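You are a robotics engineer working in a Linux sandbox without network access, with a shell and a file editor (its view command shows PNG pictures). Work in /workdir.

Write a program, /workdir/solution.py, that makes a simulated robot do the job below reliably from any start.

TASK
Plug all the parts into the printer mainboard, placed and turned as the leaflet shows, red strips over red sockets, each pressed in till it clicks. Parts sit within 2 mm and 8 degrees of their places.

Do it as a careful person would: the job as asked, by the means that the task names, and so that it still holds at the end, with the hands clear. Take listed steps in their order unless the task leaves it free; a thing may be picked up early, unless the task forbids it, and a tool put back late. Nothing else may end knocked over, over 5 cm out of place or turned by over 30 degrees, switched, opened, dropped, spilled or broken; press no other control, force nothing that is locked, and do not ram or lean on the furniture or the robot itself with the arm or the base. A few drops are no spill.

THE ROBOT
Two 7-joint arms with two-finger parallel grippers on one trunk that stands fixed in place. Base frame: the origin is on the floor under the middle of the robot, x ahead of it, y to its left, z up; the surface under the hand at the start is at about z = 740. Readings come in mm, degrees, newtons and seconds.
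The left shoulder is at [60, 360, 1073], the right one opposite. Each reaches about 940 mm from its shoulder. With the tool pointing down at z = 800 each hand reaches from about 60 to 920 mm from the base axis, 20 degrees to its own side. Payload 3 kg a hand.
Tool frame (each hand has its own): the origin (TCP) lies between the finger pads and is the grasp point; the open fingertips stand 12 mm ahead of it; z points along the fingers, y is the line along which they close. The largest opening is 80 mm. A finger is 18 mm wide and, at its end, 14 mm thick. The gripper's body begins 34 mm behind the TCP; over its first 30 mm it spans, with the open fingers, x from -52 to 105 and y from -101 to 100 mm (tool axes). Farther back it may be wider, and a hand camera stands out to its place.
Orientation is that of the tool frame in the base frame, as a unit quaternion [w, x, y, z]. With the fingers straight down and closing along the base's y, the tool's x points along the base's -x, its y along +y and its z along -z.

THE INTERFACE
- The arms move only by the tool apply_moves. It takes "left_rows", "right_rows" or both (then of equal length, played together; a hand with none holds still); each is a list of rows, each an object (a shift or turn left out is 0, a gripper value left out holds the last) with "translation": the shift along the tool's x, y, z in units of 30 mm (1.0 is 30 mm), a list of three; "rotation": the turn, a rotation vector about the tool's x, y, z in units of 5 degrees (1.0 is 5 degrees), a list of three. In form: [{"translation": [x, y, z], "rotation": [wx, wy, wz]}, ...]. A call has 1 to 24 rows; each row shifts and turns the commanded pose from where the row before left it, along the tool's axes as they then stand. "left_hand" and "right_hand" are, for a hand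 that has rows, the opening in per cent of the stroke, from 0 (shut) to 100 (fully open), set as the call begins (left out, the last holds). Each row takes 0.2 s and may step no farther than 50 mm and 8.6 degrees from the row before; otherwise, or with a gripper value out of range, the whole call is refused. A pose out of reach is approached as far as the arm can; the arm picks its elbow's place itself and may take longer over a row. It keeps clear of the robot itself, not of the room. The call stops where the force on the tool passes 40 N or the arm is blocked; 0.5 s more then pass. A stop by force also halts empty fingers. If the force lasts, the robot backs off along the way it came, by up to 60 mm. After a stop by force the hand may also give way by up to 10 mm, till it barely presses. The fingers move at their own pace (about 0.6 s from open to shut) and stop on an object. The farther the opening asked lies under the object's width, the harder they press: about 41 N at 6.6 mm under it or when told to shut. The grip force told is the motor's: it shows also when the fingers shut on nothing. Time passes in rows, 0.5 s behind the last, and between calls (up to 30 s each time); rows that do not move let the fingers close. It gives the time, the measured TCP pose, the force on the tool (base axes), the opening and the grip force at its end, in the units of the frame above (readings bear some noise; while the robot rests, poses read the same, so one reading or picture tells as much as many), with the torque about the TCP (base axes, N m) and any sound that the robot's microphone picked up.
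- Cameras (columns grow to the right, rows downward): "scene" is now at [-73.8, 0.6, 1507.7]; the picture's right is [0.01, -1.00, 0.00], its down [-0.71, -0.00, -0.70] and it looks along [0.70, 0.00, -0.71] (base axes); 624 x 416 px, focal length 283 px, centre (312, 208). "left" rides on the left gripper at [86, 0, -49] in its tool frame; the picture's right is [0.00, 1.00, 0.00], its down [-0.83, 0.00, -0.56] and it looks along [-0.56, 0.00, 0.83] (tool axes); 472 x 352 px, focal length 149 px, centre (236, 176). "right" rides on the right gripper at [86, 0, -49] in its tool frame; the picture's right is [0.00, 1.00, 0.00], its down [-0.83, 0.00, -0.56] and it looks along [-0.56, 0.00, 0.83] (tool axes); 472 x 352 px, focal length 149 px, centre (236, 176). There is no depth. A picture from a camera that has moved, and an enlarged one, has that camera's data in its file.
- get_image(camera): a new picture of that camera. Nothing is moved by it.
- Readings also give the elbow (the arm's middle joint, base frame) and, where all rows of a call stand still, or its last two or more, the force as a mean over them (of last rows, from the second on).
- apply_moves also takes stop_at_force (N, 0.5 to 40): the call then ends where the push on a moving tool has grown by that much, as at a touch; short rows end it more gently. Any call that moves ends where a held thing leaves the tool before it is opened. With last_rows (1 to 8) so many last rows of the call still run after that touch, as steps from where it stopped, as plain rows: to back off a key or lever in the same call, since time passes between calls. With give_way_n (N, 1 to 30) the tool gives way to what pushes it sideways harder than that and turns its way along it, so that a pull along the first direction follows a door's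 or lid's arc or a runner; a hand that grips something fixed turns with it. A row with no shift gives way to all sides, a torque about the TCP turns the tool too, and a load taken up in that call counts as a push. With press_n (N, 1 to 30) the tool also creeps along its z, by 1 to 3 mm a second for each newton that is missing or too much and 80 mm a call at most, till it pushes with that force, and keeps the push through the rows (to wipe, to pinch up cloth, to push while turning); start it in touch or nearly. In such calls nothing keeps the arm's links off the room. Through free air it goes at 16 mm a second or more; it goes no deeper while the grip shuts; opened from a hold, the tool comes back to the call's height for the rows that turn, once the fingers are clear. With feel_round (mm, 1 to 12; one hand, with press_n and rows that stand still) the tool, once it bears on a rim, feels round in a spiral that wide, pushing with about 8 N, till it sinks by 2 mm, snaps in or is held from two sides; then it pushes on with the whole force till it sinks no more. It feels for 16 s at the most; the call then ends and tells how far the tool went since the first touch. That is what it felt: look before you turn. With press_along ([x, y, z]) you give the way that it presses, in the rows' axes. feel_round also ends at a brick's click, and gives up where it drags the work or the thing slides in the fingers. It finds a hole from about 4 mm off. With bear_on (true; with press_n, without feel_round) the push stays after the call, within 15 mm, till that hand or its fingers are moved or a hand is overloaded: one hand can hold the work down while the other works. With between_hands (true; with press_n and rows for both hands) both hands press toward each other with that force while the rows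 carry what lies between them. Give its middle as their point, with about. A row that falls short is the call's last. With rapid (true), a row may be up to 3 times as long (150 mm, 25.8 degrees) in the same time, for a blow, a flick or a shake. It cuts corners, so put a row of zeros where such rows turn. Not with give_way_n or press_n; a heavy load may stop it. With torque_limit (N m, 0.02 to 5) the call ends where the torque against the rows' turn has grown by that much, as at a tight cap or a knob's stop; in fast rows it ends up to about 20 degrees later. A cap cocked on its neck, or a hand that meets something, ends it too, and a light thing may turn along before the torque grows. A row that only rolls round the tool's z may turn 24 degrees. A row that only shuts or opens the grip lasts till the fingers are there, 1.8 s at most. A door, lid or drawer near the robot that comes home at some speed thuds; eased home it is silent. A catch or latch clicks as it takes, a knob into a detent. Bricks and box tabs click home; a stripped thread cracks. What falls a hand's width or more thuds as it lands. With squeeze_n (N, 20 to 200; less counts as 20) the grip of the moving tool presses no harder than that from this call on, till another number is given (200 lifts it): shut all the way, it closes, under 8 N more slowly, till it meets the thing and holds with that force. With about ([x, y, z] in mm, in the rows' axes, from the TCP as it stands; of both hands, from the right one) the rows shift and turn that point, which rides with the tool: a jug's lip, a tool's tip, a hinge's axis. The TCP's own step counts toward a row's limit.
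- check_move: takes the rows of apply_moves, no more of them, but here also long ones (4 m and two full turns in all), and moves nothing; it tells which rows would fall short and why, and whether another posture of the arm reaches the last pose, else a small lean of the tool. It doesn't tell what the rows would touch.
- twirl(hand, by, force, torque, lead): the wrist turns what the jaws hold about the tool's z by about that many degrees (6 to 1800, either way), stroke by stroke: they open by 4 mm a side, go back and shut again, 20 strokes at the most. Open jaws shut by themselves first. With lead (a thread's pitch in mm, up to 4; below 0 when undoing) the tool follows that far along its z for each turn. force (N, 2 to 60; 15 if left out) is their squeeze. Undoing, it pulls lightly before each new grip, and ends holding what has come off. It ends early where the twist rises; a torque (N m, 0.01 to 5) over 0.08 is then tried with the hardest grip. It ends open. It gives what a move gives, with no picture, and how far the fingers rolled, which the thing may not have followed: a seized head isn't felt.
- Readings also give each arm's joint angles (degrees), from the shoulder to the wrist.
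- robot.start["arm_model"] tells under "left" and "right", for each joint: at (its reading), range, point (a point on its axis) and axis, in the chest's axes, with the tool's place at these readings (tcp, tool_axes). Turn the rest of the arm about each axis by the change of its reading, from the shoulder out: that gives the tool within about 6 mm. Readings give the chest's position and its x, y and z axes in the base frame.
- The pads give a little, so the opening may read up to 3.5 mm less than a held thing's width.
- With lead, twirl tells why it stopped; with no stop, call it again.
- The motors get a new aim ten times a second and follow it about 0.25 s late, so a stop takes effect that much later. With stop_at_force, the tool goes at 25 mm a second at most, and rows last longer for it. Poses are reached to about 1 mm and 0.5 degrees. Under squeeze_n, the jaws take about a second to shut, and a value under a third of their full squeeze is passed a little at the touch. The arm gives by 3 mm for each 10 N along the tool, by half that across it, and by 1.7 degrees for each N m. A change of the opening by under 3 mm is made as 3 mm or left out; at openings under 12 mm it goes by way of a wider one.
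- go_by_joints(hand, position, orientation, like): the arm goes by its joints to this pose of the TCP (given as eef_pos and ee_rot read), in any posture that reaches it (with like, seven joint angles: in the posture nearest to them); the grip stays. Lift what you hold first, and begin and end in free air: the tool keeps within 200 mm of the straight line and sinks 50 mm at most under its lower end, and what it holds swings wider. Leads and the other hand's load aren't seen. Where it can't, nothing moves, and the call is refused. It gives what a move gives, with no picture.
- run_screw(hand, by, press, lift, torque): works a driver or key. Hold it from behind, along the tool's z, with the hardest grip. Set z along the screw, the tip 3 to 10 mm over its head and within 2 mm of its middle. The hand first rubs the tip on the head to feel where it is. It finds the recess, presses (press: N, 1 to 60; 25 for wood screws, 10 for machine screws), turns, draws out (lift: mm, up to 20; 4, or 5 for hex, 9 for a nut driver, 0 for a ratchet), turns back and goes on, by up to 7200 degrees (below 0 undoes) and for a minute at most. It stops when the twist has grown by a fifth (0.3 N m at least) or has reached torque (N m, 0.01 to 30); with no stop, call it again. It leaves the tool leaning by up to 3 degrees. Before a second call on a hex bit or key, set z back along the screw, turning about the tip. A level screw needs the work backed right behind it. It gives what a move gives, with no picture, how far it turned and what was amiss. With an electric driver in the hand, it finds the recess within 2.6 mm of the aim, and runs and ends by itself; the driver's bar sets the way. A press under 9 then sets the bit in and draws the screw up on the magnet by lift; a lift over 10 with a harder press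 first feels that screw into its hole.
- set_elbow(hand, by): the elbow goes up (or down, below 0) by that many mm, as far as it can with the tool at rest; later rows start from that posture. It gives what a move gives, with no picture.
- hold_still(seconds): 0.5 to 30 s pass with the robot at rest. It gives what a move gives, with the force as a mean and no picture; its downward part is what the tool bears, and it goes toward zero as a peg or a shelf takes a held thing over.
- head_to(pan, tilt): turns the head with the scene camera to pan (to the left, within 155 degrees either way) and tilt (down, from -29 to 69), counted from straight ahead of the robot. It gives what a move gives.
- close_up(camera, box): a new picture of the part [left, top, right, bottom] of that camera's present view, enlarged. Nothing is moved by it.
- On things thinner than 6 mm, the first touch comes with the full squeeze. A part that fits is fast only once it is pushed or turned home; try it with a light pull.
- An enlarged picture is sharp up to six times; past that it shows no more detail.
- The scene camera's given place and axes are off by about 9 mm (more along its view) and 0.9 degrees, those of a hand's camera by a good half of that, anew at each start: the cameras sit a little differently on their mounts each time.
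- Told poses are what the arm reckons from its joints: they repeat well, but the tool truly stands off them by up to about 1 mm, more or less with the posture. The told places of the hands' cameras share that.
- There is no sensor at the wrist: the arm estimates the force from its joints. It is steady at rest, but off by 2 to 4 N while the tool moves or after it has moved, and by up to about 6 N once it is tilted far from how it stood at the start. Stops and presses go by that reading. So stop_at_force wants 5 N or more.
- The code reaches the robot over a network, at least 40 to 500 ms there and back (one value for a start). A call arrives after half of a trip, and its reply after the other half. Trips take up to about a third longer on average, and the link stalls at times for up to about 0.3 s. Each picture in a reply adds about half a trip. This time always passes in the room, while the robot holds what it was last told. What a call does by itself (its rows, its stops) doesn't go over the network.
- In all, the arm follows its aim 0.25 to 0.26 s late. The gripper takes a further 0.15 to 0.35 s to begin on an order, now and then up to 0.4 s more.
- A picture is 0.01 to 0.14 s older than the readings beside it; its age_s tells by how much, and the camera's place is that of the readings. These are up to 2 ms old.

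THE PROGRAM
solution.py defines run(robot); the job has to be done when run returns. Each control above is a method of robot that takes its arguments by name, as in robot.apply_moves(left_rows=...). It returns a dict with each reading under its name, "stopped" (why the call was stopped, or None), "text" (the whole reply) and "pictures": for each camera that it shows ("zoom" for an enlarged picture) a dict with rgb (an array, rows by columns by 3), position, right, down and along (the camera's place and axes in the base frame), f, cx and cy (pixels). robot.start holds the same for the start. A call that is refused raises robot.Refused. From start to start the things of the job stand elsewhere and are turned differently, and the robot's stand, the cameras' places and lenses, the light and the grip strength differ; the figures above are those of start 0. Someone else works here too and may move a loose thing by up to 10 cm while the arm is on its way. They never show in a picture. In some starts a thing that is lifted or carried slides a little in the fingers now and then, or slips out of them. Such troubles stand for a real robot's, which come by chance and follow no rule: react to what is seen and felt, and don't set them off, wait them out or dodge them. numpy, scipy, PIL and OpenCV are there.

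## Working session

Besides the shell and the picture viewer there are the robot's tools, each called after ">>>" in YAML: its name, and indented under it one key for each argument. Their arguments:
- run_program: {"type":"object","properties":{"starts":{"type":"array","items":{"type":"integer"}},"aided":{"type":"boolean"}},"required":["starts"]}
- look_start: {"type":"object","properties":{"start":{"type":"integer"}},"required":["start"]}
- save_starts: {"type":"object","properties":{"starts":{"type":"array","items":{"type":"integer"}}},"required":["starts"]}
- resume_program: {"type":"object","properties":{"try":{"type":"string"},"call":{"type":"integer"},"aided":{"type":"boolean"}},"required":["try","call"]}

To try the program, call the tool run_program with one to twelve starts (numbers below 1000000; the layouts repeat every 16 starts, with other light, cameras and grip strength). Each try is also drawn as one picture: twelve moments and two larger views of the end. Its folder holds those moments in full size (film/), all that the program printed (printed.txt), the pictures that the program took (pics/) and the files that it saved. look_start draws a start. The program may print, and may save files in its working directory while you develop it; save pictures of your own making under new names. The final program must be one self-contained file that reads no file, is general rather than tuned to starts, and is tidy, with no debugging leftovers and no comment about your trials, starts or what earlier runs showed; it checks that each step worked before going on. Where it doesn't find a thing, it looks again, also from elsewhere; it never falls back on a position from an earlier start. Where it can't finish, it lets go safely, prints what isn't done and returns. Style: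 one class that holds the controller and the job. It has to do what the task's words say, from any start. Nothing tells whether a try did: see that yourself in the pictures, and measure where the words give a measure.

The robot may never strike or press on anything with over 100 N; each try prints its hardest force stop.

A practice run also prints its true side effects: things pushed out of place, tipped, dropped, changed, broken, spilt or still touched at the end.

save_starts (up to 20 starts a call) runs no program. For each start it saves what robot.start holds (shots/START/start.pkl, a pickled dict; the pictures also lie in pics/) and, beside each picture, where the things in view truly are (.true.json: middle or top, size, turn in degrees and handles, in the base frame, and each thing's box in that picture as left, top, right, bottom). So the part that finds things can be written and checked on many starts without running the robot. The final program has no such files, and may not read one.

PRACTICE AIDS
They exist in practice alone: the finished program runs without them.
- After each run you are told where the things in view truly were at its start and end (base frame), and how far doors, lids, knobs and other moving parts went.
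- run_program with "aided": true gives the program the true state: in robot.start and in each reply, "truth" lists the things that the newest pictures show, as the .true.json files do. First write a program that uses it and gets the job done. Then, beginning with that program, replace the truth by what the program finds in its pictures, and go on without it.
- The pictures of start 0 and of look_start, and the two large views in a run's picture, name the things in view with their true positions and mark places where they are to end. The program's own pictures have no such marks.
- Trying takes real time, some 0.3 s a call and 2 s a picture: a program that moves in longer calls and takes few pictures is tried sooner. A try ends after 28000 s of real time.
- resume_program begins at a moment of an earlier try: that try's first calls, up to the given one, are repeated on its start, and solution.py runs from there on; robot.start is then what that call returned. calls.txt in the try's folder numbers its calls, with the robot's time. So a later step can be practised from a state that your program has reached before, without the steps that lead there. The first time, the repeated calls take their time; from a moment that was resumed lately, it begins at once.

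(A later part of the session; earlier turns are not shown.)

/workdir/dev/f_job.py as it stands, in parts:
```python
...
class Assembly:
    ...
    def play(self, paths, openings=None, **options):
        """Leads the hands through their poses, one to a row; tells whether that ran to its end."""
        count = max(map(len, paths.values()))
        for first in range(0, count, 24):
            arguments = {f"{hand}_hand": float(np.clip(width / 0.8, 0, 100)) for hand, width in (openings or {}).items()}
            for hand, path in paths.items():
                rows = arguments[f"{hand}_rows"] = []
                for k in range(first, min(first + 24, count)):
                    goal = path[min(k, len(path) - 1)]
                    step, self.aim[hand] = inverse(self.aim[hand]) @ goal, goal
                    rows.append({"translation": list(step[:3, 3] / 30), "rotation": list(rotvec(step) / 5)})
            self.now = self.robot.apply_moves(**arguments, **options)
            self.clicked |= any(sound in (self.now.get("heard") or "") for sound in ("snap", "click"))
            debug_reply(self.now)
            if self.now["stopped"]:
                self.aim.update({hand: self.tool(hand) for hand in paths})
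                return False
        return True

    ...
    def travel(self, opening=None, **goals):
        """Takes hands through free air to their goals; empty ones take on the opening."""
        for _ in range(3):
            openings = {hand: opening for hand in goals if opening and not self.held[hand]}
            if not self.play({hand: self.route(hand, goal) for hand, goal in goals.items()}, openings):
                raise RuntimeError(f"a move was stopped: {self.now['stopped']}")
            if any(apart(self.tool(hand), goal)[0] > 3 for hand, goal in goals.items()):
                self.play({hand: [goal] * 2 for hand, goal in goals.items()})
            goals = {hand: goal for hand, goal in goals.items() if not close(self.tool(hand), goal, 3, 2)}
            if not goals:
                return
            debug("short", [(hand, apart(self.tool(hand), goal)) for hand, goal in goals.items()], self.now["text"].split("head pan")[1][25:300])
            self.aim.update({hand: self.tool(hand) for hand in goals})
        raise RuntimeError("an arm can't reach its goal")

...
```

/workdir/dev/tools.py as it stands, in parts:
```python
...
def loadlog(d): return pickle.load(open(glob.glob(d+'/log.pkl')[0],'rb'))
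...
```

View /tmp/m.png

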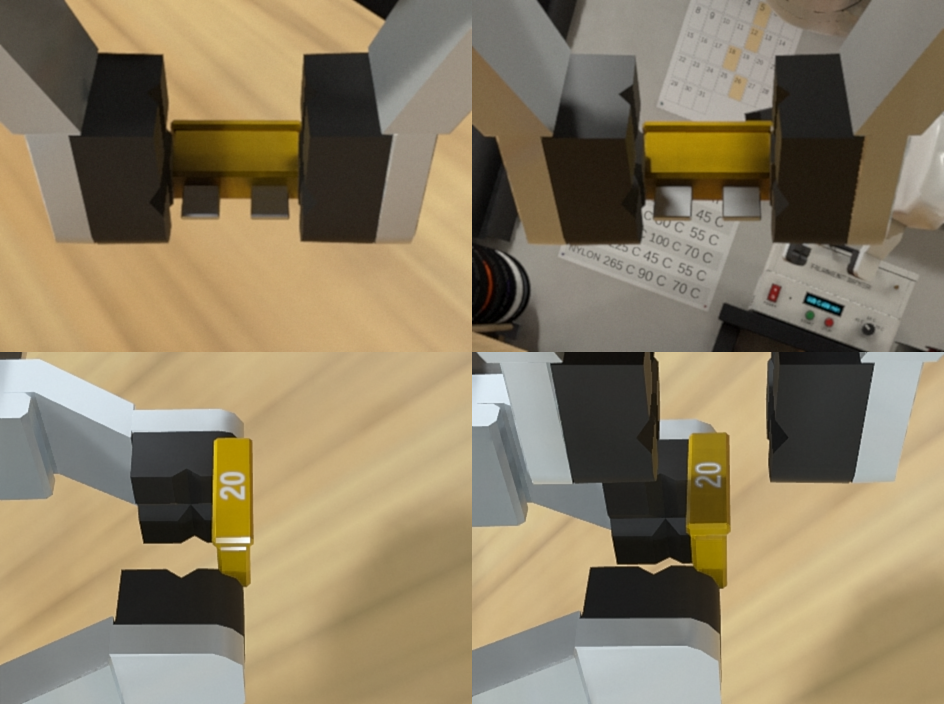

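```bash
cd /workdir/dev; python3 - <<'E'
from tools import *
L=loadlog('../runs/012_start45')
for k in (664,666,668,669,672):
    n,a,o=L[k-1]
    print(k,np.sum([r['translation'] for r in a['left_rows']],0)*30,o['time'],o['left_joint angles'],o['left_elbow'],'|',o['text'].split('head pan')[1][20:400].replace('\n',' '))
print(L[671][2]['text'][:300])
import re,collections
C=collections.Counter()
for s in (44,45,46,47):
    for n,a,o in loadlog('../runs/012_start%d'%s)[1:]:
        if n=='apply_moves':
            C[re.sub(r'[-\d.]+','#',o['text'].split('head pan')[1][20:]).replace('\n',' ')[:260]]+=1
for t,c in C.most_common(20): print(c,t)
E
```

```text
664 [309.94  76.29 199.3 ] 896.0 [-44.5, 70.4, 85.4, 146.8, 56.3, -32.8, 119.0] [330.8, 511.9, 1172.9] | 
666 [ 3.2   0.92 -0.37] 898.8 [-44.8, 71.0, 85.6, 146.7, 55.8, -33.0, 119.3] [332.1, 513.0, 1170.0] | 
668 [ 0.08  0.55 19.39] 900.4 [-43.4, 70.6, 84.7, 145.4, 56.2, -32.4, 119.0] [334.9, 507.0, 1170.9] | 
669 [-0.21  0.99 12.11] 902.3 [-41.8, 71.1, 83.8, 143.9, 55.7, -32.4, 119.1] [340.1, 499.8, 1167.2] | 
672 [-3.49  1.07 22.13] 905.6 [-40.1, 72.4, 82.6, 142.7, 54.2, -33.2, 119.5] [345.9, 492.9, 1158.0] | 
time: 905.6
left_eef_pos: [465.4, 22.3, 871.2]
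left_ee_rot: [0.384, 0.908, -0.067, 0.155]
left_wrist_force: [-1.1, -1.7, 0.9]
left_wrist_torque: [0.22, -0.28, 0.17]
left_grip_width: 13.6
left_grasp_force: 0.0
left_joint angles: [-40.1, 72.4, 82.6, 142.7, 54.2, -33.2, 119.5]
left_elbow: [345.9, 492.9
3506 
22  heard: snap
18 heard: snap
2 stopped in row # (left hand): the force on the tool changed by as much as was asked; the commanded pose now lies on the row's line, as far along as the tool got
1  stopped in row # (right hand): the force on the tool changed by as much as was asked; the commanded pose now lies on the row's line, as far along as the tool got
1 heard: thud stopped in row # (left hand): the held thing left the tool; the commanded pose is now the measured one
1  stopped in row # (left hand): the held thing left the tool; the commanded pose is now the measured one
1  heard: thud stopped in row # (left hand): the held thing left the tool; the commanded pose is now the measured one
```

```bash
cd /workdir/dev; python3 - <<'E'
from tools import *
L=loadlog('../runs/012_start45')
am=L[0][2]['arm_model']['left']
print(am.keys() if isinstance(am,dict) else type(am))
for j in (am['joints'] if 'joints' in am else am): print(j)
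for k in list(range(655,690)):
    n,a,o=L[k-1]
    if n=='apply_moves': print(k,o['left_eef_pos'],o['left_joint angles'],o['right_eef_pos'],o['right_joint angles'])
E
grep -h short ../runs/012_start4*/debug.txt | cut -c1-110
```

```text
dict_keys(['at', 'range', 'point', 'axis', 'slides', 'tcp', 'tool_axes'])
at
range
point
axis
slides
tcp
tool_axes
655 [539.3, 519.2, 909.4] [-80.5, 15.8, 61.3, 135.3, -22.5, 39.1, 27.4] [402.6, 54.2, 753.4] [20.8, 37.9, 26.6, 123.1, -35.0, 30.0, -165.1]
657 [539.3, 519.2, 909.4] [-80.5, 15.8, 61.3, 135.3, -22.5, 39.1, 27.4] [402.6, 54.2, 753.4] [20.8, 37.9, 26.6, 123.1, -35.0, 30.0, -165.2]
658 [539.3, 519.2, 909.4] [-80.5, 15.8, 61.3, 135.3, -22.5, 39.1, 27.4] [402.6, 54.2, 753.4] [20.8, 37.9, 26.6, 123.1, -35.0, 30.0, -165.2]
659 [539.3, 519.2, 909.4] [-80.5, 15.8, 61.3, 135.3, -22.5, 39.1, 27.4] [402.3, 53.5, 760.0] [20.2, 37.0, 27.3, 123.6, -34.4, 30.5, -165.5]
660 [539.4, 519.1, 909.4] [-80.4, 15.8, 61.3, 135.3, -22.5, 39.1, 27.4] [404.0, 56.8, 821.2] [15.3, 29.4, 33.8, 125.4, -28.4, 36.3, -169.6]
662 [539.4, 519.2, 909.4] [-80.4, 15.7, 61.2, 135.3, -22.5, 39.1, 27.4] [468.3, -10.9, 854.6] [-35.6, 64.7, 74.8, 144.3, 37.1, -29.0, -131.2]
664 [453.3, 41.1, 885.7] [-44.5, 70.4, 85.4, 146.8, 56.3, -32.8, 119.0] [468.2, -11.1, 854.7] [-35.5, 64.5, 74.7, 144.3, 37.0, -29.1, -131.1]
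665 [453.5, 41.3, 885.8] [-44.6, 70.4, 85.4, 146.8, 56.2, -32.8, 119.0] [468.3, -11.1, 854.7] [-35.5, 64.5, 74.7, 144.3, 37.0, -29.1, -131.1]
666 [456.0, 40.5, 887.7] [-44.8, 71.0, 85.6, 146.7, 55.8, -33.0, 119.3] [468.2, -11.1, 854.7] [-35.5, 64.5, 74.7, 144.3, 37.0, -29.1, -131.1]
668 [458.4, 36.0, 882.8] [-43.4, 70.6, 84.7, 145.4, 56.2, -32.4, 119.0] [468.1, -11.1, 854.7] [-35.5, 64.5, 74.7, 144.3, 37.0, -29.1, -131.1]
669 [463.0, 29.9, 878.5] [-41.8, 71.1, 83.8, 143.9, 55.7, -32.4, 119.1] [468.2, -11.1, 854.7] [-35.5, 64.5, 74.7, 144.3, 37.0, -29.1, -131.1]
670 [462.9, 28.7, 877.2] [-41.6, 71.3, 83.6, 143.8, 55.4, -32.6, 119.2] [468.1, -11.0, 854.7] [-35.5, 64.5, 74.7, 144.3, 37.0, -29.1, -131.1]
671 [463.0, 28.7, 877.3] [-41.6, 71.3, 83.6, 143.8, 55.4, -32.6, 119.2] [468.2, -11.1, 854.7] [-35.5, 64.5, 74.7, 144.3, 37.0, -29.1, -131.1]
672 [465.4, 22.3, 871.2] [-40.1, 72.4, 82.6, 142.7, 54.2, -33.2, 119.5] [468.2, -11.0, 854.7] [-35.5, 64.5, 74.7, 144.3, 37.0, -29.1, -131.1]
674 [465.3, 22.2, 871.4] [-39.8, 71.8, 82.6, 142.6, 54.7, -33.2, 119.4] [468.2, -11.1, 854.7] [-35.5, 64.5, 74.7, 144.3, 37.0, -29.1, -131.1]
675 [465.3, 22.2, 871.4] [-39.8, 71.8, 82.6, 142.6, 54.7, -33.2, 119.4] [468.2, -11.1, 854.7] [-35.5, 64.5, 74.7, 144.3, 37.0, -29.1, -131.1]
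676 [465.3, 22.2, 871.4] [-39.8, 71.8, 82.6, 142.6, 54.7, -33.2, 119.4] [468.2, -11.1, 854.7] [-35.5, 64.5, 74.7, 144.3, 37.0, -29.1, -131.1]
677 [465.3, 22.2, 871.4] [-39.8, 71.8, 82.6, 142.6, 54.7, -33.2, 119.4] [468.2, -11.1, 854.7] [-35.5, 64.5, 74.7, 144.3, 37.0, -29.1, -131.1]
678 [456.2, 50.3, 897.6] [-46.8, 66.7, 87.4, 147.1, 60.5, -30.0, 117.9] [458.7, -39.1, 880.4] [-43.0, 59.3, 79.4, 149.9, 38.7, -26.1, -129.7]
679 [456.3, 50.3, 897.6] [-46.7, 66.7, 87.4, 147.0, 60.6, -29.9, 117.9] [458.7, -38.9, 880.4] [-43.0, 59.3, 79.4, 149.9, 38.6, -26.1, -129.7]
680 [456.2, 50.3, 897.6] [-46.7, 66.7, 87.4, 147.1, 60.6, -29.9, 117.9] [458.7, -38.9, 880.4] [-43.0, 59.3, 79.4, 149.9, 38.6, -26.1, -129.7]
681 [542.7, 520.8, 907.7] [-80.0, 17.1, 60.8, 134.3, -23.8, 40.0, 28.1] [458.5, -39.3, 880.3] [-43.1, 59.3, 79.4, 150.0, 38.6, -26.1, -129.7]
682 [542.7, 520.6, 907.7] [-80.0, 17.1, 60.8, 134.3, -23.8, 40.0, 28.2] [458.5, -39.3, 880.3] [-43.1, 59.3, 79.4, 150.0, 38.6, -26.1, -129.7]
683 [539.2, 520.0, 909.9] [-81.3, 15.9, 61.9, 135.4, -22.4, 39.0, 27.7] [458.6, -39.5, 880.3] [-43.1, 59.3, 79.4, 150.0, 38.6, -26.1, -129.7]
684 [539.7, 519.2, 909.9] [-81.1, 15.9, 61.9, 135.4, -22.5, 39.0, 27.7] [540.9, -520.7, 908.5] [-56.3, 9.6, 37.3, 135.8, -9.6, 36.6, 18.0]
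685 [539.4, 228.3, 1071.6] [-49.5, -30.3, 61.4, 135.9, 31.7, 51.2, -7.2] [539.1, -72.7, 1070.3] [-40.4, -9.7, 71.0, 125.4, 4.2, 47.1, 28.5]
688 [539.5, 228.1, 1071.6] [-49.5, -30.2, 61.4, 135.9, 31.7, 51.2, -7.1] [541.5, -520.9, 909.1] [-60.0, 10.3, 40.9, 135.6, -11.2, 36.9, 19.3]
689 [583.9, 2.6, 858.8] [-106.6, -47.5, 131.9, 96.9, 40.3, 65.1, -7.6] [541.6, -520.9, 909.1] [-59.9, 10.3, 40.9, 135.6, -11.1, 36.9, 19.3]
[211 290] short [('right', ((3.7215588131856916), (0.569898081332203)))] 
[701 1064] short [('left', ((3.154969618106167), (0.38629149454881134)))] 
[888 1425] short [('left', ((4.257933771208745), (0.44340515365924266)))] 
[966 1575] short [('right', ((3.1025459689486805), (0.4521703741825722)))] 
[665 897] short [('left', ((3.355202930753737), (0.5434326178751129)))] 
[682 918] short [('left', ((3.5972211497209985), (0.4994153431405298)))] 
[483 606] short [('right', ((3.132091952673115), (0.43252678922071897)))] 
[780 999] short [('right', ((4.029269902066418), (0.7515620202870976)))] 
[958 1191] short [('right', ((3.3030289129827293), (0.36086215850474673)))] 
[202 296] short [('right', ((3.2310988842807475), (0.4513659234126308)))] 
[247 358] short [('right', ((3.3527775689060095), (0.5770722448351968)))] 
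[262 383] short [('right', ((3.1591137997862906), (0.163015359363955)))] 
[352 520] short [('right', ((3.4338983525249174), (0.5422058712607531)))] 
[633 898] short [('left', ((3.3823069050574945), (0.2725788163003365)))] 
[841 1258] short [('right', ((3.151649537310575), (0.34989580455033686)))] 
[1051 1586] short [('left', ((3.016620625799705), (0.3140281525493641)))] 
[1391 2189] short [('left', ((3.1384709652950398), (0.5557405789323363)))] 
```

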